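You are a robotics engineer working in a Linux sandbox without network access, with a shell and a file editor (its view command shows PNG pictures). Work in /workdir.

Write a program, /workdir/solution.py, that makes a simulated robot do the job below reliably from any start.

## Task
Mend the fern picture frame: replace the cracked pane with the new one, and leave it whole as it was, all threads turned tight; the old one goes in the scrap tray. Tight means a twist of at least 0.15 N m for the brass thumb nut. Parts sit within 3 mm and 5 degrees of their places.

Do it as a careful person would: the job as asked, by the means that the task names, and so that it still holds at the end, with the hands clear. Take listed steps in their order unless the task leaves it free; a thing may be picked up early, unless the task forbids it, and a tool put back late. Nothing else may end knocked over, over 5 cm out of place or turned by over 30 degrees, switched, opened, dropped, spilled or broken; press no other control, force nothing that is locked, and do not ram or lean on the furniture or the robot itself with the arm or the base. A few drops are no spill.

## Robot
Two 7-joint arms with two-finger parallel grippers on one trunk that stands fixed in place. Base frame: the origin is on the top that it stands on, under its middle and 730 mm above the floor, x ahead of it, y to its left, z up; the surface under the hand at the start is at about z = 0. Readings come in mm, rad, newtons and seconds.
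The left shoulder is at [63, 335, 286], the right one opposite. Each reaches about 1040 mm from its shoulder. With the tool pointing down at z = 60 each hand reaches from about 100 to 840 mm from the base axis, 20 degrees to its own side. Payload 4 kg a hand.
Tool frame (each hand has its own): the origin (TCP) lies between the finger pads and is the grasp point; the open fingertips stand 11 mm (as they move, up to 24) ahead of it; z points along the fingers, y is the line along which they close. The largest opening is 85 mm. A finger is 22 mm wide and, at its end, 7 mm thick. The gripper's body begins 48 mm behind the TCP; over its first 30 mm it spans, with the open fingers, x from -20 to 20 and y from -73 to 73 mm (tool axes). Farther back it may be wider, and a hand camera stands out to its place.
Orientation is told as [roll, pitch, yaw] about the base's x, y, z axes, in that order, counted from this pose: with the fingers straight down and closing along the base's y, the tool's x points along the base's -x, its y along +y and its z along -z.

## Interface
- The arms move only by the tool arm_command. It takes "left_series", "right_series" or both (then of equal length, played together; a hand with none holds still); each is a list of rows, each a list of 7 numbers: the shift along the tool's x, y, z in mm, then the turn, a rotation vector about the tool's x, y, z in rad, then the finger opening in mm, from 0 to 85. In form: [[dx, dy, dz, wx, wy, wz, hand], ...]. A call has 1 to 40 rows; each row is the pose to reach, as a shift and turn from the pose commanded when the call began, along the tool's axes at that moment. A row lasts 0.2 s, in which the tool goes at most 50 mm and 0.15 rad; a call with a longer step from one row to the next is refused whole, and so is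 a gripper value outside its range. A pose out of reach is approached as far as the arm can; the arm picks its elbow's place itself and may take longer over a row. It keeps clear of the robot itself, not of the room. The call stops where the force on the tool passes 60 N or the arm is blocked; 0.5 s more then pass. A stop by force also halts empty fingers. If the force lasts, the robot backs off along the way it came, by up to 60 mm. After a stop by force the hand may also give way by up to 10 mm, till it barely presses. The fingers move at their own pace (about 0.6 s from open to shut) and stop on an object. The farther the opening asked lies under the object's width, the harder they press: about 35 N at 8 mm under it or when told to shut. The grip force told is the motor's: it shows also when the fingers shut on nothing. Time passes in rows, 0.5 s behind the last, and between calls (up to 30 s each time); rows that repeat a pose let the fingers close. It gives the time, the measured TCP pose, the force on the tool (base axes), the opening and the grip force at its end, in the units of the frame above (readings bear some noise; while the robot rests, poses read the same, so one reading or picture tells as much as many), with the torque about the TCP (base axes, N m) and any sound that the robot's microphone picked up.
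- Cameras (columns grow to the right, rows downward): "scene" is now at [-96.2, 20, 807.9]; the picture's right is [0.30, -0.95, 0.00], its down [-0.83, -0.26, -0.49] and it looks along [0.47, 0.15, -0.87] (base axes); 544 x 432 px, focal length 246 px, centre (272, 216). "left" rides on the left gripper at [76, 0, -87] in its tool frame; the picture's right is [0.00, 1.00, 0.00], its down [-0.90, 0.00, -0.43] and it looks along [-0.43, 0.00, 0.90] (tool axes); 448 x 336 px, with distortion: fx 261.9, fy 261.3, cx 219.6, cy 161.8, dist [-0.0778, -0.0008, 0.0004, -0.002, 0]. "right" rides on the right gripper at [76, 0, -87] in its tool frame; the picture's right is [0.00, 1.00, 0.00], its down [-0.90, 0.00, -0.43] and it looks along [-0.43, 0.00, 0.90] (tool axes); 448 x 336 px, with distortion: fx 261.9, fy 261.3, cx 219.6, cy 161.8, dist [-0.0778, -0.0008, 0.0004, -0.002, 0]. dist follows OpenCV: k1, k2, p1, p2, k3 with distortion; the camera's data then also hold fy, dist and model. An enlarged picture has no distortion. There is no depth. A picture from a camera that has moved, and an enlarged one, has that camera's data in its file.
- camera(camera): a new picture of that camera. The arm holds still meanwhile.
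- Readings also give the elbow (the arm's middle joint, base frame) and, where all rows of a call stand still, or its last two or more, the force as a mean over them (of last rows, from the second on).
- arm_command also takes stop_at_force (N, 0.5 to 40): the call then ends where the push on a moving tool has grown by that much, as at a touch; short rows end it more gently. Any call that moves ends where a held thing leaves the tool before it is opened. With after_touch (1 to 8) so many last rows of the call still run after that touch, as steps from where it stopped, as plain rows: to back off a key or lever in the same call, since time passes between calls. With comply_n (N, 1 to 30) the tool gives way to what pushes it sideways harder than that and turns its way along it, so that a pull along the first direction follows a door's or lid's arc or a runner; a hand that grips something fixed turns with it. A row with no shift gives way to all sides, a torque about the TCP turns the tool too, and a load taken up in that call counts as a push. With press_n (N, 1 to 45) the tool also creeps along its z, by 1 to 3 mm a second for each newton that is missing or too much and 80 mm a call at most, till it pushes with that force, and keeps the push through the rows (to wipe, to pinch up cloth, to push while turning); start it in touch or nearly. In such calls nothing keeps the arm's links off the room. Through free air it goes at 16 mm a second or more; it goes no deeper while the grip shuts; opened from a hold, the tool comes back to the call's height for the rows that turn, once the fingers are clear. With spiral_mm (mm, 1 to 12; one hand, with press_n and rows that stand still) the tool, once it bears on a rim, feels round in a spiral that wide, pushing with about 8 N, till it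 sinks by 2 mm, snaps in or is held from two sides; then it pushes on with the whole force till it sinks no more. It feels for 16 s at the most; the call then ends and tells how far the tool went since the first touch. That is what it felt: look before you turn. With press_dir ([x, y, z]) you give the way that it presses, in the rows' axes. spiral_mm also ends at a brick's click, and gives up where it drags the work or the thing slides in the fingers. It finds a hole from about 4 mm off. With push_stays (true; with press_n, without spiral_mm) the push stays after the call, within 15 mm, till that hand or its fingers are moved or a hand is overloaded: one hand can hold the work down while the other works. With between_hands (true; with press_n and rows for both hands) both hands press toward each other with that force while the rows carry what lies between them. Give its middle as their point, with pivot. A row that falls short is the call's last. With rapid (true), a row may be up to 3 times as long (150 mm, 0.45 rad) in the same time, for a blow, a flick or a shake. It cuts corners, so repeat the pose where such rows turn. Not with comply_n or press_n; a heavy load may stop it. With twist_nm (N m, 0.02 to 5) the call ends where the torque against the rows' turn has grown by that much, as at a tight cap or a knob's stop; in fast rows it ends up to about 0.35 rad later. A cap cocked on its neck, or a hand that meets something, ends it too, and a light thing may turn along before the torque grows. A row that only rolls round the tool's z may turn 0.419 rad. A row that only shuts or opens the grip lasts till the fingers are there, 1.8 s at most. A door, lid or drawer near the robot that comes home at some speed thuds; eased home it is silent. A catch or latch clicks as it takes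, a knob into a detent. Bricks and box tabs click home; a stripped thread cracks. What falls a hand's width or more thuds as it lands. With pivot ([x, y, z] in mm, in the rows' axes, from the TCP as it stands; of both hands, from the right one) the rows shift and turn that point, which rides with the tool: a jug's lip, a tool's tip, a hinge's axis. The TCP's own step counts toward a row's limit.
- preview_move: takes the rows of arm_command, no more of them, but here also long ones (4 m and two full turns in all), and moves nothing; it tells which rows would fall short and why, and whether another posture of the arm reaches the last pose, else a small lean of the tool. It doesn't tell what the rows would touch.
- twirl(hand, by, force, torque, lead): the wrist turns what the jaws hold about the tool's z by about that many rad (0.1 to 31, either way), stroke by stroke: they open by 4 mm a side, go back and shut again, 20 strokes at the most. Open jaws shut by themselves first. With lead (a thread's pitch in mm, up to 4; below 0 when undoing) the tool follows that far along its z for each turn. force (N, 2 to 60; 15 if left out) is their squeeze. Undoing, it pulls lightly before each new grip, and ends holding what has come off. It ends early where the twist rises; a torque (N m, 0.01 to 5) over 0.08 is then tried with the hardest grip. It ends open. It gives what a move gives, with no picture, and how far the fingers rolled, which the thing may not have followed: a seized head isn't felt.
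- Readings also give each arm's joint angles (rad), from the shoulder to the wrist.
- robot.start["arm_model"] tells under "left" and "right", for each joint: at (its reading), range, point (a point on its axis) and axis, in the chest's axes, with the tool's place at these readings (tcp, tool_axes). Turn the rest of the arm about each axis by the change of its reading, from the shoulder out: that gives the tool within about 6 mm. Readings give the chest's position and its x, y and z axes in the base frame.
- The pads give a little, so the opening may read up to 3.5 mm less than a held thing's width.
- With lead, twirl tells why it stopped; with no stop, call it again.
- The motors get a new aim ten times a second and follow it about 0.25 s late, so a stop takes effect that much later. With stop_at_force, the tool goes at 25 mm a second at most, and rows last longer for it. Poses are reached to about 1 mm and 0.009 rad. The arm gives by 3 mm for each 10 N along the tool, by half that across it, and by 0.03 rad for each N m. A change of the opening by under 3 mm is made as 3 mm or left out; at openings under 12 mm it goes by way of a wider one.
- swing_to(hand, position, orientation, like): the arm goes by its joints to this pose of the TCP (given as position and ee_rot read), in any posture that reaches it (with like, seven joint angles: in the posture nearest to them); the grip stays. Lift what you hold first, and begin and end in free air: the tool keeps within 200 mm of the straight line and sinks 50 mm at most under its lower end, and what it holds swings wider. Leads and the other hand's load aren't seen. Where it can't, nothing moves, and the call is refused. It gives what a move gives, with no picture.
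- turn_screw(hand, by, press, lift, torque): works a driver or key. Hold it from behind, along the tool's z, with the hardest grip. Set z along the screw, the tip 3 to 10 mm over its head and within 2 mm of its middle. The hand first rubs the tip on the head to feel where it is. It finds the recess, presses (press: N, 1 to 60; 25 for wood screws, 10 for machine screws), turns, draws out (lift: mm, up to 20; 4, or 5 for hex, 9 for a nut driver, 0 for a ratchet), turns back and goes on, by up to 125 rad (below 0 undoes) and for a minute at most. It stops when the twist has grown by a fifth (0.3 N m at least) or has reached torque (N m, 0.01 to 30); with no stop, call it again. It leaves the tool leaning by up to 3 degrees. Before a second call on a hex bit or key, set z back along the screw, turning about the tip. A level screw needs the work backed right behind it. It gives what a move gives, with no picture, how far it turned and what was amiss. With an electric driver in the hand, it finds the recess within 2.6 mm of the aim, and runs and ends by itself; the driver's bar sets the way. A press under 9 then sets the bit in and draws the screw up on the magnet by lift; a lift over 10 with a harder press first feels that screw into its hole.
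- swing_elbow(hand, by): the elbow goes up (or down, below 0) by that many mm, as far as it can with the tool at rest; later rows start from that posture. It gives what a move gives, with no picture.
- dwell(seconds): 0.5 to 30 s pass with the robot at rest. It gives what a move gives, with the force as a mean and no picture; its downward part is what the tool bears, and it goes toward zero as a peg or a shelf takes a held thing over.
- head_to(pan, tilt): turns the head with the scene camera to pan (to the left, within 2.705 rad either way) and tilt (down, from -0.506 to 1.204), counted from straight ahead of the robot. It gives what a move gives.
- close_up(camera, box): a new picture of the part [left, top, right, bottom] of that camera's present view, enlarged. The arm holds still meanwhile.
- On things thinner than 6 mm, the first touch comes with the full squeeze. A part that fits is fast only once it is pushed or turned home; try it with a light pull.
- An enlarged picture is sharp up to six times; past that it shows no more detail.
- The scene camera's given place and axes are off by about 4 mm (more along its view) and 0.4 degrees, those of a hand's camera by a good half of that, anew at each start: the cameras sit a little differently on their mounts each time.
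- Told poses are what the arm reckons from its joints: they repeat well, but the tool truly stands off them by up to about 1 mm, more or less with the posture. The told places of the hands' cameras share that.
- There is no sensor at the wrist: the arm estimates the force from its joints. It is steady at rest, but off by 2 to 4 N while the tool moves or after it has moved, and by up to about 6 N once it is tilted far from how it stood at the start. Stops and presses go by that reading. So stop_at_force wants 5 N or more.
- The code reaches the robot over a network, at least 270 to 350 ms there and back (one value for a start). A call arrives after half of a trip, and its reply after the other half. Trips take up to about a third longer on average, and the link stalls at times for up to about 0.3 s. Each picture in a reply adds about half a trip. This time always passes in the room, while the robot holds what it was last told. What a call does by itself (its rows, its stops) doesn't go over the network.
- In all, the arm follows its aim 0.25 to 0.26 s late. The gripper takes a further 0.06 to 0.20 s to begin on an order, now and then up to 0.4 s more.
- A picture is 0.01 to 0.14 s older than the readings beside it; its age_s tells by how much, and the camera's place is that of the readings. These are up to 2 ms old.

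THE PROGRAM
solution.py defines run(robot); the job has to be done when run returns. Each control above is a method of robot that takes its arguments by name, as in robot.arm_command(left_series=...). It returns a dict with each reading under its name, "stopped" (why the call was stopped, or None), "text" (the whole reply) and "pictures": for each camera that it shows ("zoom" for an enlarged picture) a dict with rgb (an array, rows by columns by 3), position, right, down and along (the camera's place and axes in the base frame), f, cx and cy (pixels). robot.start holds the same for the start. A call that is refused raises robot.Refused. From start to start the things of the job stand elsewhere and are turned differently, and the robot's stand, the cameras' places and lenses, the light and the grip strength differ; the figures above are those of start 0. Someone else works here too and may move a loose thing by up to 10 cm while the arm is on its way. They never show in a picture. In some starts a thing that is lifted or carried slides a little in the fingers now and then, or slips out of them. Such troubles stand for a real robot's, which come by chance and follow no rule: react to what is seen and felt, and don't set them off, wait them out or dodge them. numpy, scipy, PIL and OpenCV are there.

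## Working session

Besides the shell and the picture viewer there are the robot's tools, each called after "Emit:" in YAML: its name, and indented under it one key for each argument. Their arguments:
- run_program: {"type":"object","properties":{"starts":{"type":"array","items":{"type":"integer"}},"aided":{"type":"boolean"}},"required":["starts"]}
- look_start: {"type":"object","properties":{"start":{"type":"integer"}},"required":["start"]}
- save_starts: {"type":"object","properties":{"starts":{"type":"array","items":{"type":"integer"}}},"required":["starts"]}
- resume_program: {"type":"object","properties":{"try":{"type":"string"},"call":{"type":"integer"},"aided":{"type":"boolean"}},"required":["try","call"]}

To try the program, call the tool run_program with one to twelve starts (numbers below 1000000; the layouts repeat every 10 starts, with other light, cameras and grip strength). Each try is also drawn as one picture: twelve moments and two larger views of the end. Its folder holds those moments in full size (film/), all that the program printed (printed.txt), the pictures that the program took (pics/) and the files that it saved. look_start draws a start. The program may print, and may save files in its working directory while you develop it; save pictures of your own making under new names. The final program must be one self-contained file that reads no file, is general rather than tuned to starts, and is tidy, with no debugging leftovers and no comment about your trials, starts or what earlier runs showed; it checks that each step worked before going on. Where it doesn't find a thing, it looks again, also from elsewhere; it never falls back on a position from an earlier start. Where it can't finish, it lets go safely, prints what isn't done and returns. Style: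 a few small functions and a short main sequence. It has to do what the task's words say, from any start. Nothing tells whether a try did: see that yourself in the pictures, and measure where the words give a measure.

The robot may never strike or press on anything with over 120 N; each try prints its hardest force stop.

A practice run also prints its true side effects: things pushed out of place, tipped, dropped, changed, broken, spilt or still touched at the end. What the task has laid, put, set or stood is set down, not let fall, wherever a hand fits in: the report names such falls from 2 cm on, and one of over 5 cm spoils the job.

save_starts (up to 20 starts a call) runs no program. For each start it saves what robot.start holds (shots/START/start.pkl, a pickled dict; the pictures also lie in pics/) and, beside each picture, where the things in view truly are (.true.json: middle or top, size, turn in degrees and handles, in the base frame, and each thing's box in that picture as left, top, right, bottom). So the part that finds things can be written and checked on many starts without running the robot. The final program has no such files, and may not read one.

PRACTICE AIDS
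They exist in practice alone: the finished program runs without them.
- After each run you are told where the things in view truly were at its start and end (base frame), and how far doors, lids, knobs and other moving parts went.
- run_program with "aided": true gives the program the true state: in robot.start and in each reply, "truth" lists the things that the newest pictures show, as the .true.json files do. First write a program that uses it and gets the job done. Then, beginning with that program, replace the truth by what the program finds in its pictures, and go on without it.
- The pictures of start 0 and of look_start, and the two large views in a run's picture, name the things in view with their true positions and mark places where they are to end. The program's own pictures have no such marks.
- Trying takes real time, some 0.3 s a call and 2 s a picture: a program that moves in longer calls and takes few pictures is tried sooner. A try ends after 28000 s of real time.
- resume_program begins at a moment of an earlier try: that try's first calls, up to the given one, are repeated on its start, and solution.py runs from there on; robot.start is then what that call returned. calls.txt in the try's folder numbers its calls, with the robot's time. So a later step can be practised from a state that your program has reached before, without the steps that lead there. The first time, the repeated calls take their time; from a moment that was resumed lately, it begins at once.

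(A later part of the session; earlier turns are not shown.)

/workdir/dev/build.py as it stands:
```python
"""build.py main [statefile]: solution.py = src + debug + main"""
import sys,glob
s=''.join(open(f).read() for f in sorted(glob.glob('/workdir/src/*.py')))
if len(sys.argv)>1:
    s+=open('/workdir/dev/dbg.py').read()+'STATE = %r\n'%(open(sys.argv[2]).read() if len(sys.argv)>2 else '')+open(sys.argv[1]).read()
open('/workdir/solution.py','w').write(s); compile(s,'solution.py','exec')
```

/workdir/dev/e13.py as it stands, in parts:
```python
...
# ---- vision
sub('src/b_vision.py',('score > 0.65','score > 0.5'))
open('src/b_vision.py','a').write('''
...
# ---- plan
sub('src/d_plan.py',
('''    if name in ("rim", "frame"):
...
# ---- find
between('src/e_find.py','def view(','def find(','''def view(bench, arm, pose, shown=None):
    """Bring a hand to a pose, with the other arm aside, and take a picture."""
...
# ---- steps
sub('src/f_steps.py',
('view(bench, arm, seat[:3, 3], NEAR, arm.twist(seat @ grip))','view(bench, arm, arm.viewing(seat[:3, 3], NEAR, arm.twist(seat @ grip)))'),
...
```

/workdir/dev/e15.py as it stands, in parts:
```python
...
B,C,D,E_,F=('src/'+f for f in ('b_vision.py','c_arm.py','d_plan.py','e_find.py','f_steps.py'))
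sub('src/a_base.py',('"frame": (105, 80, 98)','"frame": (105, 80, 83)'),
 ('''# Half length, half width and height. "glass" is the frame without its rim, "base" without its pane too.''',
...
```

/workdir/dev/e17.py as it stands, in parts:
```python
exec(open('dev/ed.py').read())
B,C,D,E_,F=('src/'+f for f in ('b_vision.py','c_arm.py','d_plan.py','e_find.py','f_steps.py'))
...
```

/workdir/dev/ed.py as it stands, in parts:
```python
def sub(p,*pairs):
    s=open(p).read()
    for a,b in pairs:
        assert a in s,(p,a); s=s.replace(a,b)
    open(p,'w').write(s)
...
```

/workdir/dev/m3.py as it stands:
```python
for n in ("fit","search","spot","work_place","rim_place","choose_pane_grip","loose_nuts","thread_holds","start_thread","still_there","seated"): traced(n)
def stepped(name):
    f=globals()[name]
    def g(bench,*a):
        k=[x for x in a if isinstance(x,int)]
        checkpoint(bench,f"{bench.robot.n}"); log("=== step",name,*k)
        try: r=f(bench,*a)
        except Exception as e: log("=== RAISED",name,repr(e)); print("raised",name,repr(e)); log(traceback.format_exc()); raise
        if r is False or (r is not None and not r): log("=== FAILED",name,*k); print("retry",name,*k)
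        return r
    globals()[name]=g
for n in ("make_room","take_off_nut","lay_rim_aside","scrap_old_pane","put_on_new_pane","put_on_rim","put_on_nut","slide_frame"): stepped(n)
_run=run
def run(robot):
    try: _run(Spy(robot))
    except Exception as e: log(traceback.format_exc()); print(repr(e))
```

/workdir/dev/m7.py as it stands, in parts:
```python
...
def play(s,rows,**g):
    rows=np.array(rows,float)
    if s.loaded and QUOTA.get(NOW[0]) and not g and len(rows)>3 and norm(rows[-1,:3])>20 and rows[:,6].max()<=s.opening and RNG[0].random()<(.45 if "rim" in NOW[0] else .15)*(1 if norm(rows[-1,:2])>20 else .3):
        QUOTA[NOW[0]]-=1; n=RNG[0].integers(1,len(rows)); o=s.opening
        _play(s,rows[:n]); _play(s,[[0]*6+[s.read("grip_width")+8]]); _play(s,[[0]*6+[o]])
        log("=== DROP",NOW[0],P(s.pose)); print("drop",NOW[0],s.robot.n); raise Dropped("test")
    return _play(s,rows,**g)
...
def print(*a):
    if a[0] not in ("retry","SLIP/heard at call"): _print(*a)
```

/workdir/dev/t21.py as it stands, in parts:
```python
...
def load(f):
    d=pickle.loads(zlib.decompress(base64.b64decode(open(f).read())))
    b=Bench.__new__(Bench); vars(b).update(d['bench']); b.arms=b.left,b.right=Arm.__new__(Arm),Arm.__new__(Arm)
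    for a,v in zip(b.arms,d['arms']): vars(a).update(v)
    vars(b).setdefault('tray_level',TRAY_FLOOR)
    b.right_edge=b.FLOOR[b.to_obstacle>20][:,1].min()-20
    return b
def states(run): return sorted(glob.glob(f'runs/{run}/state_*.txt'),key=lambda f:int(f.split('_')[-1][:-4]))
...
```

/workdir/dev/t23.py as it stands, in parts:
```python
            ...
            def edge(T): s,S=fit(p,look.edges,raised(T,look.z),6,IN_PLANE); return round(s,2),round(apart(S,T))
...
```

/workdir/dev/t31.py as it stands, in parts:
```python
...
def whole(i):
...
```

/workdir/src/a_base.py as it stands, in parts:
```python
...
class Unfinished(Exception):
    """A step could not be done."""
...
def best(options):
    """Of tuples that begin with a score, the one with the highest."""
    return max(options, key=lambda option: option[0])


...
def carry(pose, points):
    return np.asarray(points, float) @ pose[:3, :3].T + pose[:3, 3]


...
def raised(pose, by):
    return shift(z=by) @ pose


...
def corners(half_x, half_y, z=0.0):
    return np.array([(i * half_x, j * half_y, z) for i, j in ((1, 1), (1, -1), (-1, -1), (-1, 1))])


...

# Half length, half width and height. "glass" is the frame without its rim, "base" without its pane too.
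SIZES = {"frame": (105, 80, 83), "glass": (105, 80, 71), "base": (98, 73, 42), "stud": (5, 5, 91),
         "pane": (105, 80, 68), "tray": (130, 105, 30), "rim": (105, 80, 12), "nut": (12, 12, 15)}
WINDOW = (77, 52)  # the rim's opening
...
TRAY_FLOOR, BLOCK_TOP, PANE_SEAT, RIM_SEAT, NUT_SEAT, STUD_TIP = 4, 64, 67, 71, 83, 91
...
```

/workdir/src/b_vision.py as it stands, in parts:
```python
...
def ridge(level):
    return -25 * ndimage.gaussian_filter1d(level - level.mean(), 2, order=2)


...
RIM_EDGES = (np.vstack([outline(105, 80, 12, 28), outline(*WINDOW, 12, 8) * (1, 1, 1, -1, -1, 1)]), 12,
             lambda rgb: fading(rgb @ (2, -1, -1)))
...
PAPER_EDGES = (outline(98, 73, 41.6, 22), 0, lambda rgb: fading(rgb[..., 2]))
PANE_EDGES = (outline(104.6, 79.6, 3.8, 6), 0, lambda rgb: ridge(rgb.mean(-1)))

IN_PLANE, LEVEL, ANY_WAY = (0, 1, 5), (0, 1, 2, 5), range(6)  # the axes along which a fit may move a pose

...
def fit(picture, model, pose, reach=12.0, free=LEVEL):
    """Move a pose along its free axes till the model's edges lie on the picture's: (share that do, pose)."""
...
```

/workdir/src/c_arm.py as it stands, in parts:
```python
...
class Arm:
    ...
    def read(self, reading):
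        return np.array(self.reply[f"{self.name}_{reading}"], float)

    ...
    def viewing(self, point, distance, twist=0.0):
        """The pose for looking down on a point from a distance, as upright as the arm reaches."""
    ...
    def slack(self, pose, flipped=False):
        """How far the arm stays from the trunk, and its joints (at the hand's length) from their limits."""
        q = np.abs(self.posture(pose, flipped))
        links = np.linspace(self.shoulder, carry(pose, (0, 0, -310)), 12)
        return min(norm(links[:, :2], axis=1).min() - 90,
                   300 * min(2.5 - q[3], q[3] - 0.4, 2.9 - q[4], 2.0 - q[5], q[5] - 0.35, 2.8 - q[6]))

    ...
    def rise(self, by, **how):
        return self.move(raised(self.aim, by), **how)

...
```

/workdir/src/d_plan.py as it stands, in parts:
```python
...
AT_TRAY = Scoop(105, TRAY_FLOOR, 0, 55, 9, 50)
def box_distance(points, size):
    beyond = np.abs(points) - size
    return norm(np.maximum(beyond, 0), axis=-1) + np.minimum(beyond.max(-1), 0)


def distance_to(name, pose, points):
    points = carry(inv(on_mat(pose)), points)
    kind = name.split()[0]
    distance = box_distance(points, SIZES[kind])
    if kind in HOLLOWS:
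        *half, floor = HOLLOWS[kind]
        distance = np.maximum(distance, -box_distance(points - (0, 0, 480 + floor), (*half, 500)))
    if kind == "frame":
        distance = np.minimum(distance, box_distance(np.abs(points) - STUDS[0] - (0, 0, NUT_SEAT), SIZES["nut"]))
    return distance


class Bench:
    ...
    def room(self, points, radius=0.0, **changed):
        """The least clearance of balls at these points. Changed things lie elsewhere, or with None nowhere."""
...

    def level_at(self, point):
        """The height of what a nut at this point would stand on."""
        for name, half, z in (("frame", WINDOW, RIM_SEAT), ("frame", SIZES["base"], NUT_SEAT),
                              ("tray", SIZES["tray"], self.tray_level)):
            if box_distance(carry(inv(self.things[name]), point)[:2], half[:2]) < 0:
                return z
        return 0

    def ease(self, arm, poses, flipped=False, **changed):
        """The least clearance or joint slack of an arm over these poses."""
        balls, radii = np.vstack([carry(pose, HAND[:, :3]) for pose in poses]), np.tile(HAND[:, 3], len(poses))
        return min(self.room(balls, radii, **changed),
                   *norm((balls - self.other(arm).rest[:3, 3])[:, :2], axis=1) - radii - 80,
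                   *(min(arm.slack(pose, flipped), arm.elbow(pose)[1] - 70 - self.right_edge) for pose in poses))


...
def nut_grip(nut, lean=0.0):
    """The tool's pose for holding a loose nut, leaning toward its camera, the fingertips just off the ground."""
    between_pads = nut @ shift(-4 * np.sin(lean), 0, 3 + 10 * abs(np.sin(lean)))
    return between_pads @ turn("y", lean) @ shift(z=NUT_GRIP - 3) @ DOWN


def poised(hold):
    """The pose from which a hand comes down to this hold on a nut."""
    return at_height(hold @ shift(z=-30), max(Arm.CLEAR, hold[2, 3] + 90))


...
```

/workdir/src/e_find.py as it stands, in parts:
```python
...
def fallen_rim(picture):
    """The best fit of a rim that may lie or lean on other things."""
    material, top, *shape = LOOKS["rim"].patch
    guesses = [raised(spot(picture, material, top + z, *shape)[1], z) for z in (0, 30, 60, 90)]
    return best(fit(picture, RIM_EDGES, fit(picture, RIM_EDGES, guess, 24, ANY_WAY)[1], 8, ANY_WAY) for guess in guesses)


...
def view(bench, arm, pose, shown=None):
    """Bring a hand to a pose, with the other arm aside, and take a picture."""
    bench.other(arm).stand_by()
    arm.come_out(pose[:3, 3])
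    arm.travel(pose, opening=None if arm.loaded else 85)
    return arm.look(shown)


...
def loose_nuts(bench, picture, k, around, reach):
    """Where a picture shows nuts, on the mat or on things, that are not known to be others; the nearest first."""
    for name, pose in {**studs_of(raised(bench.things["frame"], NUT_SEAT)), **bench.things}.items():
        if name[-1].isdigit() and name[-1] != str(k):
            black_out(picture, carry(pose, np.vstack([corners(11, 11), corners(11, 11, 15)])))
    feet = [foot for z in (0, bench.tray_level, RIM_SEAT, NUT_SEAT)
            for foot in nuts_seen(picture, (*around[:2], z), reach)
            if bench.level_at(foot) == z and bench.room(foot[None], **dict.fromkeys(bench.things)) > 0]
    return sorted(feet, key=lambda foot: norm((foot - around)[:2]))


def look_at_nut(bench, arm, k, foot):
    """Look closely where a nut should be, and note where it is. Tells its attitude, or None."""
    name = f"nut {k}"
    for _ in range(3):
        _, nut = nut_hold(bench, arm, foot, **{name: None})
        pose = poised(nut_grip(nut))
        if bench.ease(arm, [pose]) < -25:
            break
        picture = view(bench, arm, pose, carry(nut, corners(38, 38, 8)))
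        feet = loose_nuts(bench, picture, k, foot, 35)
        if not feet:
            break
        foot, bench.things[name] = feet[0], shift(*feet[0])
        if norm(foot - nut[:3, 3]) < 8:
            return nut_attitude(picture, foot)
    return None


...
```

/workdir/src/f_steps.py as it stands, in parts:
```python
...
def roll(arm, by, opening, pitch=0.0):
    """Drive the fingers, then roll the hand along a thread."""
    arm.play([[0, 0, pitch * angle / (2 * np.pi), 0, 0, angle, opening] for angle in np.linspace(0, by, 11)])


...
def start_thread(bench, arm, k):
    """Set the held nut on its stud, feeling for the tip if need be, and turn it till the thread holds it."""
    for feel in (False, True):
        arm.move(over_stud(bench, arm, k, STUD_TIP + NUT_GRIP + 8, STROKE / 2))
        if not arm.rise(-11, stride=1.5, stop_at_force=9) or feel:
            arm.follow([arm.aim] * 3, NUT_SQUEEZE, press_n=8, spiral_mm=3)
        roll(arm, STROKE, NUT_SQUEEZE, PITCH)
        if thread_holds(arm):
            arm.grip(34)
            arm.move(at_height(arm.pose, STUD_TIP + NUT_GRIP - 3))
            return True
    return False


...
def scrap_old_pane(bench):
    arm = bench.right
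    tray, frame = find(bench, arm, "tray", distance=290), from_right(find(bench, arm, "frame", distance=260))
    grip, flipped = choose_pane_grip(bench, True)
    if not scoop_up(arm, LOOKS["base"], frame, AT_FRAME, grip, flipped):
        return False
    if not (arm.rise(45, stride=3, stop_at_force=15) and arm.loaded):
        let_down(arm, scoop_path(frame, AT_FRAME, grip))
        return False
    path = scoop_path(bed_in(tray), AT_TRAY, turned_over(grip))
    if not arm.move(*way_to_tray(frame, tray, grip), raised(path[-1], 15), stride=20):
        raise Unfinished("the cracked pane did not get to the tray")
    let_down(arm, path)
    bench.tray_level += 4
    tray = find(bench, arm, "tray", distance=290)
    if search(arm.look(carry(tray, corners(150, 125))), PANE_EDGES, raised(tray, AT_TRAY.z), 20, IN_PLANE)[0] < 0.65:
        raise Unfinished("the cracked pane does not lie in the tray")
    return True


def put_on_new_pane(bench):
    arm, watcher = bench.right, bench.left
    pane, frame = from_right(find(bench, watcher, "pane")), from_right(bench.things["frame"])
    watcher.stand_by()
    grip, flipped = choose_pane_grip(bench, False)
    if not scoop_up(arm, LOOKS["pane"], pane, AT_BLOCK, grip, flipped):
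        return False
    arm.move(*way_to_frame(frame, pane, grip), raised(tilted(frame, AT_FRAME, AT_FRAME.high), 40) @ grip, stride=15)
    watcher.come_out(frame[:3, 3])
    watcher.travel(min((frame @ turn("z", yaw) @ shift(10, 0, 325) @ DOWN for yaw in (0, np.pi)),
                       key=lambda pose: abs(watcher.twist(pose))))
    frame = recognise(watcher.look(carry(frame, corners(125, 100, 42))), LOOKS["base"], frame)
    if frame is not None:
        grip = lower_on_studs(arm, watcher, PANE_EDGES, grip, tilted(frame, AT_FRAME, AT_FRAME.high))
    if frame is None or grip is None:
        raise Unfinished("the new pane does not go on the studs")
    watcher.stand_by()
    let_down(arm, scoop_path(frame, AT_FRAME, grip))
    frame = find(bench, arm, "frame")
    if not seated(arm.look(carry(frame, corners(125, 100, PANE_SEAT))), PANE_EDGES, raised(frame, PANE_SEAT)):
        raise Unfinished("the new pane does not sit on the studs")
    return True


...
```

```bash
cd /workdir && cp -r src dev/src_v5 && cat > dev/e18.py <<'E'
exec(open('dev/ed.py').read())
sub('src/a_base.py',('''"pane": (105, 80, 68), "tray": (130, 105, 30), "rim": (105, 80, 12), "nut": (12, 12, 15)}''',
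 '''"pane": (105, 80, 68), "block": (70, 45, 64), "tray": (130, 105, 30), "rim": (105, 80, 12),
         "nut": (12, 12, 15)}'''),
 ('''# Half length, half width and height. "glass" is the frame without its rim, "base" without its pane too.
''','''# Half length, half width and height. "glass" is the frame without its rim, "base" without its pane too.
# The new "pane" lies on a felt "block".
'''))
sub('src/b_vision.py',('''lambda rgb: ridge(rgb.mean(-1)))
''','''lambda rgb: ridge(rgb.mean(-1)))
SCRAP_EDGES = (*PANE_EDGES[:2], lambda rgb: ridge(rgb @ (-1, 2, 0)) / (rgb.mean() + 0.3))  # a pane in the dark tray
'''))
sub('src/d_plan.py',('''        distance = np.maximum(distance, -box_distance(points - (0, 0, 480 + floor), (*half, 500)))
''','''        in_hollow = -box_distance(points - (0, 0, 480 + floor), (*half, 500))
        distance = np.where(points[..., 2] > 1, np.maximum(distance, in_hollow), distance)
'''),
('''def distance_to(name, pose, points):
''','''def distance_to(name, pose, points):
    """How far points are from a thing. For points on the mat, its hollow counts as filled."""
'''),
('''    def level_at(self, point):
        """The height of what a nut at this point would stand on."""
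        for name, half, z in (("frame", WINDOW, RIM_SEAT), ("frame", SIZES["base"], NUT_SEAT),''',
'''    def level_at(self, point, inset=0):
        """The height of what a nut at this point would stand on, if it is at least inset within its edge."""
        for name, half, z in (("frame", WINDOW, RIM_SEAT), ("frame", SIZES["rim"], NUT_SEAT),'''),
('half[:2]) < 0:','half[:2]) < -inset:'))
sub('src/e_find.py',('''            if bench.level_at(foot) == z and bench.room(foot[None], **dict.fromkeys(bench.things)) > 0]''',
'''            if bench.level_at(foot, 0 if z else 7) == z and bench.room(foot[None], **dict.fromkeys(bench.things)) > 0]'''),
('''        pose = poised(nut_grip(nut))
        if bench.ease(arm, [pose]) < -25:
            break
        picture = view(bench, arm, pose, carry(nut, corners(38, 38, 8)))
''','''        upright = poised(nut_grip(nut))
        poses = [pose for pose in (upright, raised(upright, 80), arm.viewing(foot, arm.CLEAR))
                 if arm.slack(pose) >= 0 and bench.ease(arm, [pose]) > -25]
        if not poses:
            break
        picture = view(bench, arm, poses[0], carry(nut, corners(38, 38, 8)))
'''),
('''    return best(fit(picture, RIM_EDGES, fit(picture, RIM_EDGES, guess, 24, ANY_WAY)[1], 8, ANY_WAY) for guess in guesses)
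''','''    rough = [fit(picture, RIM_EDGES, guess, 24, ANY_WAY)[1] for guess in guesses]
    return best(fit(picture, RIM_EDGES, pose, 8, ANY_WAY) for pose in rough)
'''))
sub('src/f_steps.py',('''    arm.play([[0, 0, pitch * angle / (2 * np.pi), 0, 0, angle, opening] for angle in np.linspace(0, by, 11)])
''','''    angles = np.linspace(0, by, int(abs(by) / 0.415) + 2)
    arm.play([[0, 0, pitch * angle / (2 * np.pi), 0, 0, angle, opening] for angle in angles])
'''),
('''        if not arm.rise(-11, stride=1.5, stop_at_force=9) or feel:
''','''        arm.rise(-11, stride=1.5, stop_at_force=9)
        if feel:
'''),
('corners(150, 125))), PANE_EDGES, raised(tray, AT_TRAY.z), 20, IN_PLANE)[0] < 0.65:','corners(150, 125))), SCRAP_EDGES, raised(tray, AT_TRAY.z), 20, IN_PLANE)[0] < 0.6:'),
('''        raise Unfinished("the new pane does not sit on the studs")
''','''        raise Unfinished("the new pane does not sit on the studs")
    bench.things["block"] = bench.things.pop("pane")
'''))
E
python dev/e18.py && python dev/build.py && python dev/names.py; cat > dev/t42.py <<'E'
import os; os.environ['OMP_NUM_THREADS']=os.environ['OPENBLAS_NUM_THREADS']='1'
exec(open('dev/t31.py').read())
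__name__='__main__'
def make(i): return load(states(f'020_start{70+i}')[0])
def job(i): return whole(i)
with mp.Pool() as p:
    for l in p.imap(job,eval(sys.argv[1])): print(l,flush=True)
E
python dev/t42.py 'range(10)'
```

```text
undefined set() unused {'__init__'}
lines 1337 long []
0 slide [0. 0.] 10 e28 lvl14 rim [120. 145.] r e16 q1.9 r230,280 r460,230 r430,60 r160,140 [r 335,150,71:9 310,-75,4:6 ] n q6>1.11 q1>0.13 n q6>0.51 q1>0.31 10s
1 slide [15.  0.] 30 e28 lvl14 rim [ 90. 130.] r e9 q1.4 r200,350 l420,300 r430,130 r250,70 [r 335,-50,4:14 335,-75,4:14 ] [l 360,-25,4:14 310,225,71:10 ] n q6>0.83 q1>0.35 F q6>0.52 q1>0.37 16s
2 slide [45. 15.] 20 e28 lvl14 rim [105. 145.] r e9 q1.6 r180,280 l420,300 r420,140 r130,130 [r 285,250,71:11 360,-75,4:14 ] [l 310,25,4:11 285,250,71:11 ] n q6>0.83 q1>0.40 n q6>0.46 q1>0.45 13s
3 slide [-30. -15.] 0 e28 lvl14 rim [420. 445.] l e14 q9.0 r200,280 r380,280 r440,150 r220,60 [r 335,-75,4:7 360,-150,4:5 ] n q6>1.02 q1>0.14 F q6>0.47 q1>0.25 14s
4 slide [90.  0.] 20 e28 lvl14 rim [450. 280.] r e9 q0.2 r220,310 r300,320 l420,110 l180,-20 [l 310,-25,4:14 285,175,71:12 ] [r 285,150,71:14 360,-125,4:10 ] n q6>1.05 q1>0.17 F q6>0.94 q1>0.27 14s
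5 slide [105.   0.] 0 e28 lvl14 rim [120. 130.] r e6 q1.7 r120,160 r420,260 r360,50 r140,100 [r 460,-150,0:10 310,-75,4:9 ] n q6>0.92 q1>0.23 n q6>0.63 q1>0.37 15s
6 slide [30.  0.] 20 e28 lvl14 rim [390. 115.] r e14 q0.4 r150,150 r250,170 l310,-110 r360,-90!-0.0 [l 235,0,71:13 235,0,71:13 ] [r 235,0,71:8 235,25,71:10 ] n q6>0.97 q1>-0.33 n q6>0.77 q1>-0.17 13s
7 slide [90. 15.] -40 e28 lvl14 rim [105. 175.] r e11 q1.7 l410,420 l470,360 r400,150 r270,150 [l 335,50,4:14 310,275,71:13 ] [r 310,25,4:14 285,0,4:12 ] n q6>0.82 q1>0.49 F q6>0.58 q1>1.07 17s
8 slide [ 30. -15.] 40 e28 lvl14 rim [105. 175.] r e11 q1.7 r130,200 l420,360 r430,130 r160,60 [l 310,50,4:10 310,250,71:14 ] [r 310,50,4:13 310,50,4:10 ] n q6>1.00 q1>0.37 F q6>0.49 q1>0.65 16s
9 slide [45.  0.] 10 e28 lvl14 rim [405.  -5.] r e16 q0.4 r140,130 l370,140 r390,-40 l160,-150 [l 235,0,71:13 235,0,71:12 ] [r 235,0,71:10 235,0,71:14 ] n q6>1.15 q1>-0.25 n q6>0.96 q1>-0.25 8s
```

```bash
cd /workdir && python dev/build.py dev/m3.py
```

```text
(no output)
```

Emit:
run_program:
  starts: [80,81,82,83,84,85,86,87,88,89]

```text
start 80: the program ran to its end; ended at 1839 s after 447 calls; force stops 0; side effects: none; picture: runs/021_start80/film.png
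truly, at the start (base frame, mm): fern picture middle [329.0, 172.0, 46.0], turned -111.0 degrees; new pane middle [239.0, 457.0, 66.0], turned -104.0 degrees; oak rim middle [329.0, 172.0, 77.0], turned -111.0 degrees; brass thumb nut middle [301.0, 276.0, 90.0], turned -111.0 degrees; brass thumb nut middle [239.0, 112.0, 90.0], turned -111.0 degrees; brass thumb nut middle [419.0, 232.0, 90.0], turned -111.0 degrees; brass thumb nut middle [357.0, 67.0, 90.0], turned -111.0 degrees; cracked pane middle [329.0, 172.0, 69.0], turned -111.0 degrees; scrap top [319.0, -119.0, 4.0], turned -82.0 degrees; easel leaflet middle [637.0, 431.0, 133.0], turned -90.0 degrees; felted block middle [239.0, 457.0, 32.0], turned -104.0 degrees; glazing leaflet middle [603.0, -83.0, 133.0], turned -93.0 degrees; scrap tray middle [319.0, -119.0, 15.0], turned -82.0 degrees
truly, at the end (base frame, mm): fern picture middle [329.0, 172.0, 46.0], turned -110.0 degrees; new pane middle [329.0, 172.0, 69.0], turned -111.0 degrees; oak rim middle [329.0, 173.0, 77.0], turned -110.0 degrees; brass thumb nut middle [301.0, 277.0, 90.0], turned 42.0 degrees; brass thumb nut middle [239.0, 112.0, 90.0], turned -25.0 degrees; brass thumb nut middle [419.0, 233.0, 90.0], turned 66.0 degrees; brass thumb nut middle [357.0, 68.0, 90.0], turned -138.0 degrees; cracked pane middle [322.0, -143.0, 6.0], turned 97.0 degrees; scrap top [319.0, -121.0, 4.0], turned -82.0 degrees; shipping label middle [183.0, 761.0, 75.0], turned -90.0 degrees; red team shirt middle [316.0, -389.0, 35.0], its own corners (two of the hem, then the upper outer ends) [[236.0, -383.0, 2.0], [315.0, -363.0, 1.0], [334.0, -487.0, 1.0], [256.0, -316.0, 3.0]], the middle of its top edge [408.0, -441.0, 2.0], 18% lying open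; glazing leaflet middle [603.0, -83.0, 133.0], turned -93.0 degrees; scrap tray middle [319.0, -121.0, 15.0], turned -82.0 degrees

start 81: the program ran to its end; ended at 1908 s after 468 calls; force stops 0; side effects: none; picture: runs/021_start81/film.png
truly, at the start (base frame, mm): fern picture middle [291.0, 217.0, 46.0], turned -117.0 degrees; new pane middle [312.0, 544.0, 66.0], turned -93.0 degrees; oak rim middle [291.0, 217.0, 77.0], turned -117.0 degrees; brass thumb nut middle [275.0, 324.0, 90.0], turned -117.0 degrees; brass thumb nut middle [195.0, 168.0, 90.0], turned -117.0 degrees; brass thumb nut middle [387.0, 267.0, 90.0], turned -117.0 degrees; brass thumb nut middle [307.0, 110.0, 90.0], turned -117.0 degrees; cracked pane middle [291.0, 217.0, 69.0], turned -117.0 degrees; scrap top [334.0, -97.0, 4.0], turned -117.0 degrees; scrap tray middle [334.0, -97.0, 15.0], turned -117.0 degrees; glazing leaflet middle [631.0, -40.0, 133.0], turned -89.0 degrees; felted block middle [312.0, 544.0, 32.0], turned -93.0 degrees; easel leaflet middle [637.0, 431.0, 133.0], turned -90.0 degrees; shipping label middle [183.0, 761.0, 75.0], turned -90.0 degrees; label feeder middle [209.0, 761.0, 38.0], turned -90.0 degrees
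truly, at the end (base frame, mm): fern picture middle [292.0, 218.0, 46.0], turned -117.0 degrees; new pane middle [292.0, 218.0, 69.0], turned -118.0 degrees; oak rim middle [292.0, 217.0, 77.0], turned -117.0 degrees; brass thumb nut middle [277.0, 325.0, 90.0], turned 145.0 degrees; brass thumb nut middle [196.0, 169.0, 90.0], turned 125.0 degrees; brass thumb nut middle [388.0, 267.0, 90.0], turned 46.0 degrees; brass thumb nut middle [307.0, 111.0, 90.0], turned -24.0 degrees; cracked pane middle [323.0, -119.0, 6.0], turned 63.0 degrees; scrap top [333.0, -100.0, 4.0], turned -117.0 degrees; shipping label middle [183.0, 761.0, 75.0], turned -90.0 degrees; red team shirt middle [316.0, -389.0, 35.0], its own corners (two of the hem, then the upper outer ends) [[236.0, -383.0, 2.0], [315.0, -363.0, 1.0], [334.0, -487.0, 1.0], [256.0, -316.0, 3.0]], the middle of its top edge [409.0, -441.0, 2.0], 18% lying open; scrap tray middle [333.0, -100.0, 15.0], turned -117.0 degrees

start 82: the program ran to its end; ended at 1858 s after 449 calls; force stops 0; side effects: none; picture: runs/021_start82/film.png
truly, at the start (base frame, mm): fern picture middle [253.0, 218.0, 46.0], turned -111.0 degrees; new pane middle [286.0, 538.0, 66.0], turned -95.0 degrees; oak rim middle [253.0, 218.0, 77.0], turned -111.0 degrees; brass thumb nut middle [227.0, 323.0, 90.0], turned -111.0 degrees; brass thumb nut middle [162.0, 159.0, 90.0], turned -111.0 degrees; brass thumb nut middle [344.0, 277.0, 90.0], turned -111.0 degrees; brass thumb nut middle [280.0, 113.0, 90.0], turned -111.0 degrees; cracked pane middle [253.0, 218.0, 69.0], turned -111.0 degrees; scrap top [331.0, -53.0, 4.0], turned -91.0 degrees; felted block middle [286.0, 538.0, 32.0], turned -95.0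 degrees; easel leaflet middle [637.0, 431.0, 133.0], turned -90.0 degrees; glazing leaflet middle [554.0, -122.0, 133.0], turned -90.0 degrees; scrap tray middle [331.0, -53.0, 15.0], turned -91.0 degrees; shipping label middle [183.0, 761.0, 75.0], turned -90.0 degrees; label feeder middle [209.0, 761.0, 38.0], turned -90.0 degrees
truly, at the end (base frame, mm):

start 83: the program ran to its end; ended at 1846 s after 452 calls; force stops 0; side effects: none; picture: runs/021_start83/film.png
truly, at the start (base frame, mm): fern picture middle [331.0, 185.0, 46.0], turned -66.0 degrees; new pane middle [221.0, 462.0, 66.0], turned -87.0 degrees; oak rim middle [331.0, 185.0, 77.0], turned -66.0 degrees; brass thumb nut middle [237.0, 239.0, 90.0], turned -66.0 degrees; brass thumb nut middle [310.0, 79.0, 90.0], turned -66.0 degrees; brass thumb nut middle [352.0, 291.0, 90.0], turned -66.0 degrees; brass thumb nut middle [424.0, 131.0, 90.0], turned -66.0 degrees; cracked pane middle [331.0, 185.0, 69.0], turned -66.0 degrees; scrap top [308.0, -119.0, 4.0], turned -78.0 degrees; glazing leaflet middle [599.0, -54.0, 133.0], turned -88.0 degrees; scrap tray middle [308.0, -119.0, 15.0], turned -78.0 degrees; easel leaflet middle [637.0, 431.0, 133.0], turned -90.0 degrees; felted block middle [221.0, 462.0, 32.0], turned -87.0 degrees
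truly, at the end (base frame, mm): fern picture middle [333.0, 188.0, 46.0], turned -65.0 degrees; new pane middle [333.0, 187.0, 69.0], turned -65.0 degrees; oak rim middle [333.0, 188.0, 77.0], turned -65.0 degrees; brass thumb nut middle [239.0, 241.0, 90.0], turned 6.0 degrees; brass thumb nut middle [313.0, 82.0, 90.0], turned -24.0 degrees; brass thumb nut middle [353.0, 294.0, 90.0], turned -43.0 degrees; brass thumb nut middle [427.0, 135.0, 90.0], turned 107.0 degrees; cracked pane middle [313.0, -142.0, 6.0], turned 102.0 degrees; scrap top [309.0, -121.0, 4.0], turned -78.0 degrees; shipping label middle [183.0, 761.0, 75.0], turned -90.0 degrees; red team shirt middle [316.0, -389.0, 35.0], its own corners (two of the hem, then the upper outer ends) [[236.0, -383.0, 2.0], [315.0, -363.0, 1.0], [334.0, -487.0, 1.0], [256.0, -316.0, 3.0]], the middle of its top edge [408.0, -441.0, 2.0], 18% lying open; scrap tray middle [309.0, -121.0, 15.0], turned -78.0 degrees; glazing leaflet middle [599.0, -54.0, 133.0], turned -88.0 degrees

start 84: the program ran to its end; ended at 1814 s after 432 calls; force stops 0; side effects: none; picture: runs/021_start84/film.png
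truly, at the start (base frame, mm): fern picture middle [200.0, 172.0, 46.0], turned -104.0 degrees; new pane middle [281.0, 525.0, 66.0], turned -61.0 degrees; oak rim middle [200.0, 172.0, 77.0], turned -104.0 degrees; brass thumb nut middle [159.0, 272.0, 90.0], turned -104.0 degrees; brass thumb nut middle [118.0, 101.0, 90.0], turned -104.0 degrees; brass thumb nut middle [282.0, 242.0, 90.0], turned -104.0 degrees; brass thumb nut middle [240.0, 71.0, 90.0], turned -104.0 degrees; cracked pane middle [200.0, 172.0, 69.0], turned -104.0 degrees; scrap top [321.0, -101.0, 4.0], turned -90.0 degrees; felted block middle [281.0, 525.0, 32.0], turned -61.0 degrees; easel leaflet middle [637.0, 431.0, 133.0], turned -90.0 degrees; scrap tray middle [321.0, -101.0, 15.0], turned -90.0 degrees; glazing leaflet middle [586.0, -143.0, 133.0], turned -77.0 degrees; shipping label middle [183.0, 761.0, 75.0], turned -90.0 degrees; label feeder middle [209.0, 761.0, 38.0], turned -90.0 degrees; red tape gun middle [247.0, 905.0, 29.0], turned 2.0 degrees
truly, at the end (base frame, mm): fern picture middle [199.0, 171.0, 46.0], turned -104.0 degrees; new pane middle [199.0, 171.0, 69.0], turned -104.0 degrees; oak rim middle [199.0, 171.0, 77.0], turned -103.0 degrees; brass thumb nut middle [158.0, 271.0, 90.0], turned 80.0 degrees; brass thumb nut middle [117.0, 100.0, 90.0], turned 52.0 degrees; brass thumb nut middle [280.0, 242.0, 90.0], turned 68.0 degrees; brass thumb nut middle [239.0, 71.0, 90.0], turned 148.0 degrees; cracked pane middle [322.0, -125.0, 6.0], turned 90.0 degrees; scrap top [321.0, -103.0, 4.0], turned -90.0 degrees; shipping label middle [183.0, 761.0, 75.0], turned -90.0 degrees; red team shirt middle [316.0, -389.0, 35.0], its own corners (two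 of the hem, then the upper outer ends) [[236.0, -383.0, 2.0], [315.0, -363.0, 1.0], [334.0, -487.0, 1.0], [256.0, -316.0, 3.0]], the middle of its top edge [408.0, -441.0, 2.0], 18% lying open; glazing leaflet middle [586.0, -143.0, 133.0], turned -77.0 degrees; label feeder middle [209.0, 761.0, 38.0], turned -90.0 degrees; scrap tray middle [321.0, -103.0, 15.0], turned -90.0 degrees

start 85: the program ran to its end; ended at 1902 s after 460 calls; force stops 0; side effects: none; picture: runs/021_start85/film.png
truly, at the start (base frame, mm): fern picture middle [192.0, 193.0, 46.0], turned -88.0 degrees; new pane middle [271.0, 465.0, 66.0], turned -75.0 degrees; oak rim middle [192.0, 193.0, 77.0], turned -88.0 degrees; brass thumb nut middle [127.0, 279.0, 90.0], turned -88.0 degrees; brass thumb nut middle [132.0, 103.0, 90.0], turned -88.0 degrees; brass thumb nut middle [253.0, 283.0, 90.0], turned -88.0 degrees; brass thumb nut middle [258.0, 107.0, 90.0], turned -88.0 degrees; cracked pane middle [192.0, 193.0, 69.0], turned -88.0 degrees; scrap top [287.0, -112.0, 4.0], turned -108.0 degrees; red team shirt middle [316.0, -389.0, 35.0], its own corners (two of the hem, then the upper outer ends) [[236.0, -383.0, 2.0], [315.0, -363.0, 1.0], [334.0, -487.0, 1.0], [256.0, -316.0, 3.0]], the middle of its top edge [409.0, -441.0, 2.0], 18% lying open; felted block middle [271.0, 465.0, 32.0], turned -75.0 degrees; easel leaflet middle [637.0, 431.0, 133.0], turned -90.0 degrees; glazing leaflet middle [621.0, -24.0, 133.0], turned -86.0 degrees; scrap tray middle [287.0, -112.0, 15.0], turned -108.0 degrees; shipping label middle [183.0, 761.0, 75.0], turned -90.0 degrees; label feeder middle [209.0, 761.0, 38.0], turned -90.0 degrees
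truly, at the end (base frame, mm): fern picture middle [190.0, 192.0, 46.0], turned -88.0 degrees; new pane middle [190.0, 192.0, 69.0], turned -88.0 degrees; oak rim middle [190.0, 193.0, 77.0], turned -88.0 degrees; brass thumb nut middle [124.0, 278.0, 90.0], turned 6.0 degrees; brass thumb nut middle [131.0, 102.0, 90.0], turned 93.0 degrees; brass thumb nut middle [250.0, 283.0, 90.0], turned 34.0 degrees; brass thumb nut middle [256.0, 107.0, 90.0], turned 55.0 degrees; cracked pane middle [278.0, -136.0, 6.0], turned 71.0 degrees; scrap top [286.0, -116.0, 4.0], turned -108.0 degrees; shipping label middle [183.0, 761.0, 75.0], turned -90.0 degrees; red team shirt middle [316.0, -389.0, 35.0], its own corners (two of the hem, then the upper outer ends) [[236.0, -383.0, 2.0], [315.0, -363.0, 1.0], [334.0, -487.0, 1.0], [256.0, -316.0, 3.0]], the middle of its top edge [409.0, -441.0, 2.0], 18% lying open; label feeder middle [209.0, 761.0, 38.0], turned -90.0 degrees; scrap tray middle [286.0, -116.0, 15.0], turned -108.0 degrees
SLIP/heard at call 368
retry put_on_nut 2

start 86: the program ran to its end; ended at 2100 s after 541 calls; force stops 0; side effects: none; picture: runs/021_start86/film.png
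truly, at the start (base frame, mm): fern picture middle [196.0, 20.0, 46.0], turned -99.0 degrees; new pane middle [235.0, 339.0, 66.0], turned -98.0 degrees; oak rim middle [196.0, 20.0, 77.0], turned -99.0 degrees; brass thumb nut middle [147.0, 117.0, 90.0], turned -99.0 degrees; brass thumb nut middle [120.0, -57.0, 90.0], turned -99.0 degrees; brass thumb nut middle [271.0, 98.0, 90.0], turned -99.0 degrees; brass thumb nut middle [245.0, -76.0, 90.0], turned -99.0 degrees; cracked pane middle [196.0, 20.0, 69.0], turned -99.0 degrees; scrap top [285.0, -275.0, 4.0], turned -88.0 degrees; glazing leaflet middle [557.0, -205.0, 133.0], turned -85.0 degrees; easel leaflet middle [587.0, 281.0, 133.0], turned -90.0 degrees; scrap tray middle [285.0, -275.0, 15.0], turned -88.0 degrees; felted block middle [235.0, 339.0, 32.0], turned -98.0 degrees
truly, at the end (base frame, mm): 
retry put_on_nut 1
SLIP/heard at call 421
retry put_on_nut 3
retry put_on_nut 3
retry put_on_nut 3

start 87: the program ran to its end; ended at 1821 s after 458 calls; force stops 0; side effects: none; picture: runs/021_start87/film.png
truly, at the start (base frame, mm): fern picture middle [231.0, 278.0, 46.0], turned -68.0 degrees; new pane middle [281.0, 627.0, 66.0], turned -67.0 degrees; oak rim middle [231.0, 278.0, 77.0], turned -68.0 degrees; brass thumb nut middle [140.0, 336.0, 90.0], turned -68.0 degrees; brass thumb nut middle [205.0, 172.0, 90.0], turned -68.0 degrees; brass thumb nut middle [256.0, 383.0, 90.0], turned -68.0 degrees; brass thumb nut middle [322.0, 219.0, 90.0], turned -68.0 degrees; cracked pane middle [231.0, 278.0, 69.0], turned -68.0 degrees; scrap top [306.0, -23.0, 4.0], turned -70.0 degrees; easel leaflet middle [637.0, 531.0, 133.0], turned -90.0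 degrees; red team shirt middle [316.0, -289.0, 35.0], its own corners (two of the hem, then the upper outer ends) [[236.0, -283.0, 2.0], [315.0, -263.0, 1.0], [334.0, -387.0, 1.0], [256.0, -216.0, 3.0]], the middle of its top edge [409.0, -341.0, 2.0], 18% lying open; felted block middle [281.0, 627.0, 32.0], turned -67.0 degrees; glazing leaflet middle [573.0, 55.0, 133.0], turned -90.0 degrees; scrap tray middle [306.0, -23.0, 15.0], turned -70.0 degrees
truly, at the end (base frame, mm): fern picture middle [230.0, 277.0, 46.0], turned -68.0 degrees; new pane middle [230.0, 278.0, 69.0], turned -68.0 degrees; oak rim middle [230.0, 276.0, 77.0], turned -68.0 degrees; brass thumb nut middle [138.0, 335.0, 90.0], turned 148.0 degrees; brass thumb nut middle [205.0, 172.0, 90.0], turned 100.0 degrees; brass thumb nut middle [255.0, 382.0, 90.0], turned 132.0 degrees; brass thumb nut middle [321.0, 219.0, 90.0], turned 105.0 degrees; cracked pane middle [312.0, -52.0, 6.0], turned 109.0 degrees; scrap top [313.0, -31.0, 4.0], turned -71.0 degrees; red team shirt middle [316.0, -289.0, 35.0], its own corners (two of the hem, then the upper outer ends) [[236.0, -283.0, 2.0], [315.0, -263.0, 1.0], [334.0, -387.0, 1.0], [256.0, -216.0, 3.0]], the middle of its top edge [409.0, -341.0, 2.0], 18% lying open; shipping label middle [183.0, 861.0, 75.0], turned -90.0 degrees; felted block middle [281.0, 627.0, 32.0], turned -67.0 degrees; label feeder middle [209.0, 861.0, 38.0], turned -90.0 degrees
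retry slide_frame
retry make_room

start 88: the program ran to its end; ended at 1891 s after 447 calls; force stops 0; side effects: none; picture: runs/021_start88/film.png
truly, at the start (base frame, mm): fern picture middle [279.0, 266.0, 46.0], turned -119.0 degrees; new pane middle [302.0, 625.0, 66.0], turned -60.0 degrees; oak rim middle [279.0, 266.0, 77.0], turned -119.0 degrees; brass thumb nut middle [267.0, 373.0, 90.0], turned -119.0 degrees; brass thumb nut middle [182.0, 220.0, 90.0], turned -119.0 degrees; brass thumb nut middle [377.0, 312.0, 90.0], turned -119.0 degrees; brass thumb nut middle [292.0, 158.0, 90.0], turned -119.0 degrees; cracked pane middle [279.0, 266.0, 69.0], turned -119.0 degrees; scrap top [312.0, -39.0, 4.0], turned -83.0 degrees; scrap tray middle [312.0, -39.0, 15.0], turned -83.0 degrees; glazing leaflet middle [603.0, 85.0, 133.0], turned -87.0 degrees; felted block middle [302.0, 625.0, 32.0], turned -60.0 degrees; easel leaflet middle [637.0, 531.0, 133.0], turned -90.0 degrees; red team shirt middle [316.0, -289.0, 35.0], its own corners (two of the hem, then the upper outer ends) [[236.0, -283.0, 2.0], [315.0, -263.0, 1.0], [334.0, -387.0, 1.0], [256.0, -216.0, 3.0]], the middle of its top edge [409.0, -341.0, 2.0], 18% lying open; shipping label middle [183.0, 861.0, 75.0], turned -90.0 degrees; label feeder middle [209.0, 861.0, 38.0], turned -90.0 degrees
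truly, at the end (base frame, mm): fern picture middle [281.0, 265.0, 46.0], turned -120.0 degrees; new pane middle [281.0, 266.0, 69.0], turned -120.0 degrees; oak rim middle [281.0, 265.0, 77.0], turned -120.0 degrees; brass thumb nut middle [271.0, 373.0, 90.0], turned -17.0 degrees; brass thumb nut middle [182.0, 221.0, 90.0], turned 178.0 degrees; brass thumb nut middle [380.0, 310.0, 90.0], turned 34.0 degrees; brass thumb nut middle [291.0, 158.0, 90.0], turned 49.0 degrees; cracked pane middle [315.0, -63.0, 6.0], turned 97.0 degrees; scrap top [313.0, -42.0, 4.0], turned -83.0 degrees; red team shirt middle [316.0, -289.0, 35.0], its own corners (two of the hem, then the upper outer ends) [[236.0, -283.0, 2.0], [315.0, -263.0, 1.0], [334.0, -387.0, 1.0], [256.0, -216.0, 3.0]], the middle of its top edge [409.0, -341.0, 2.0], 18% lying open; shipping label middle [183.0, 861.0, 75.0], turned -90.0 degrees; label feeder middle [209.0, 861.0, 38.0], turned -90.0 degrees; felted block middle [302.0, 625.0, 32.0], turned -60.0 degrees

start 89: the program ran to its end; ended at 1849 s after 455 calls; force stops 0; side effects: none; picture: runs/021_start89/film.png
truly, at the start (base frame, mm): fern picture middle [183.0, -13.0, 46.0], turned -104.0 degrees; new pane middle [280.0, 277.0, 66.0], turned -112.0 degrees; oak rim middle [183.0, -13.0, 77.0], turned -104.0 degrees; brass thumb nut middle [144.0, 88.0, 90.0], turned -104.0 degrees; brass thumb nut middle [100.0, -82.0, 90.0], turned -104.0 degrees; brass thumb nut middle [266.0, 57.0, 90.0], turned -104.0 degrees; brass thumb nut middle [222.0, -114.0, 90.0], turned -104.0 degrees; cracked pane middle [183.0, -13.0, 69.0], turned -104.0 degrees; scrap top [315.0, -300.0, 4.0], turned -71.0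 degrees; red team shirt middle [316.0, -589.0, 35.0], its own corners (two of the hem, then the upper outer ends) [[236.0, -583.0, 2.0], [315.0, -563.0, 1.0], [334.0, -687.0, 1.0], [256.0, -516.0, 3.0]], the middle of its top edge [408.0, -641.0, 2.0], 18% lying open; easel leaflet middle [637.0, 231.0, 133.0], turned -90.0 degrees; glazing leaflet middle [608.0, -266.0, 133.0], turned -92.0 degrees; scrap tray middle [315.0, -300.0, 15.0], turned -71.0 degrees; felted block middle [280.0, 277.0, 32.0], turned -112.0 degrees
truly, at the end (base frame, mm): fern picture middle [182.0, -12.0, 46.0], turned -105.0 degrees; new pane middle [182.0, -13.0, 69.0], turned -105.0 degrees; oak rim middle [182.0, -13.0, 77.0], turned -105.0 degrees; brass thumb nut middle [143.0, 89.0, 90.0], turned 58.0 degrees; brass thumb nut middle [99.0, -82.0, 90.0], turned 84.0 degrees; brass thumb nut middle [265.0, 57.0, 90.0], turned 135.0 degrees; brass thumb nut middle [221.0, -114.0, 90.0], turned 132.0 degrees; cracked pane middle [323.0, -319.0, 6.0], turned 109.0 degrees; scrap top [315.0, -299.0, 4.0], turned -71.0 degrees; shipping label middle [183.0, 561.0, 75.0], turned -90.0 degrees; glazing leaflet middle [608.0, -266.0, 133.0], turned -92.0 degrees; scrap tray middle [315.0, -299.0, 15.0], turned -71.0 degrees; label feeder middle [209.0, 561.0, 38.0], turned -90.0 degrees; red tape gun middle [247.0, 705.0, 29.0], turned 2.0 degrees
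retry put_on_nut 0
```

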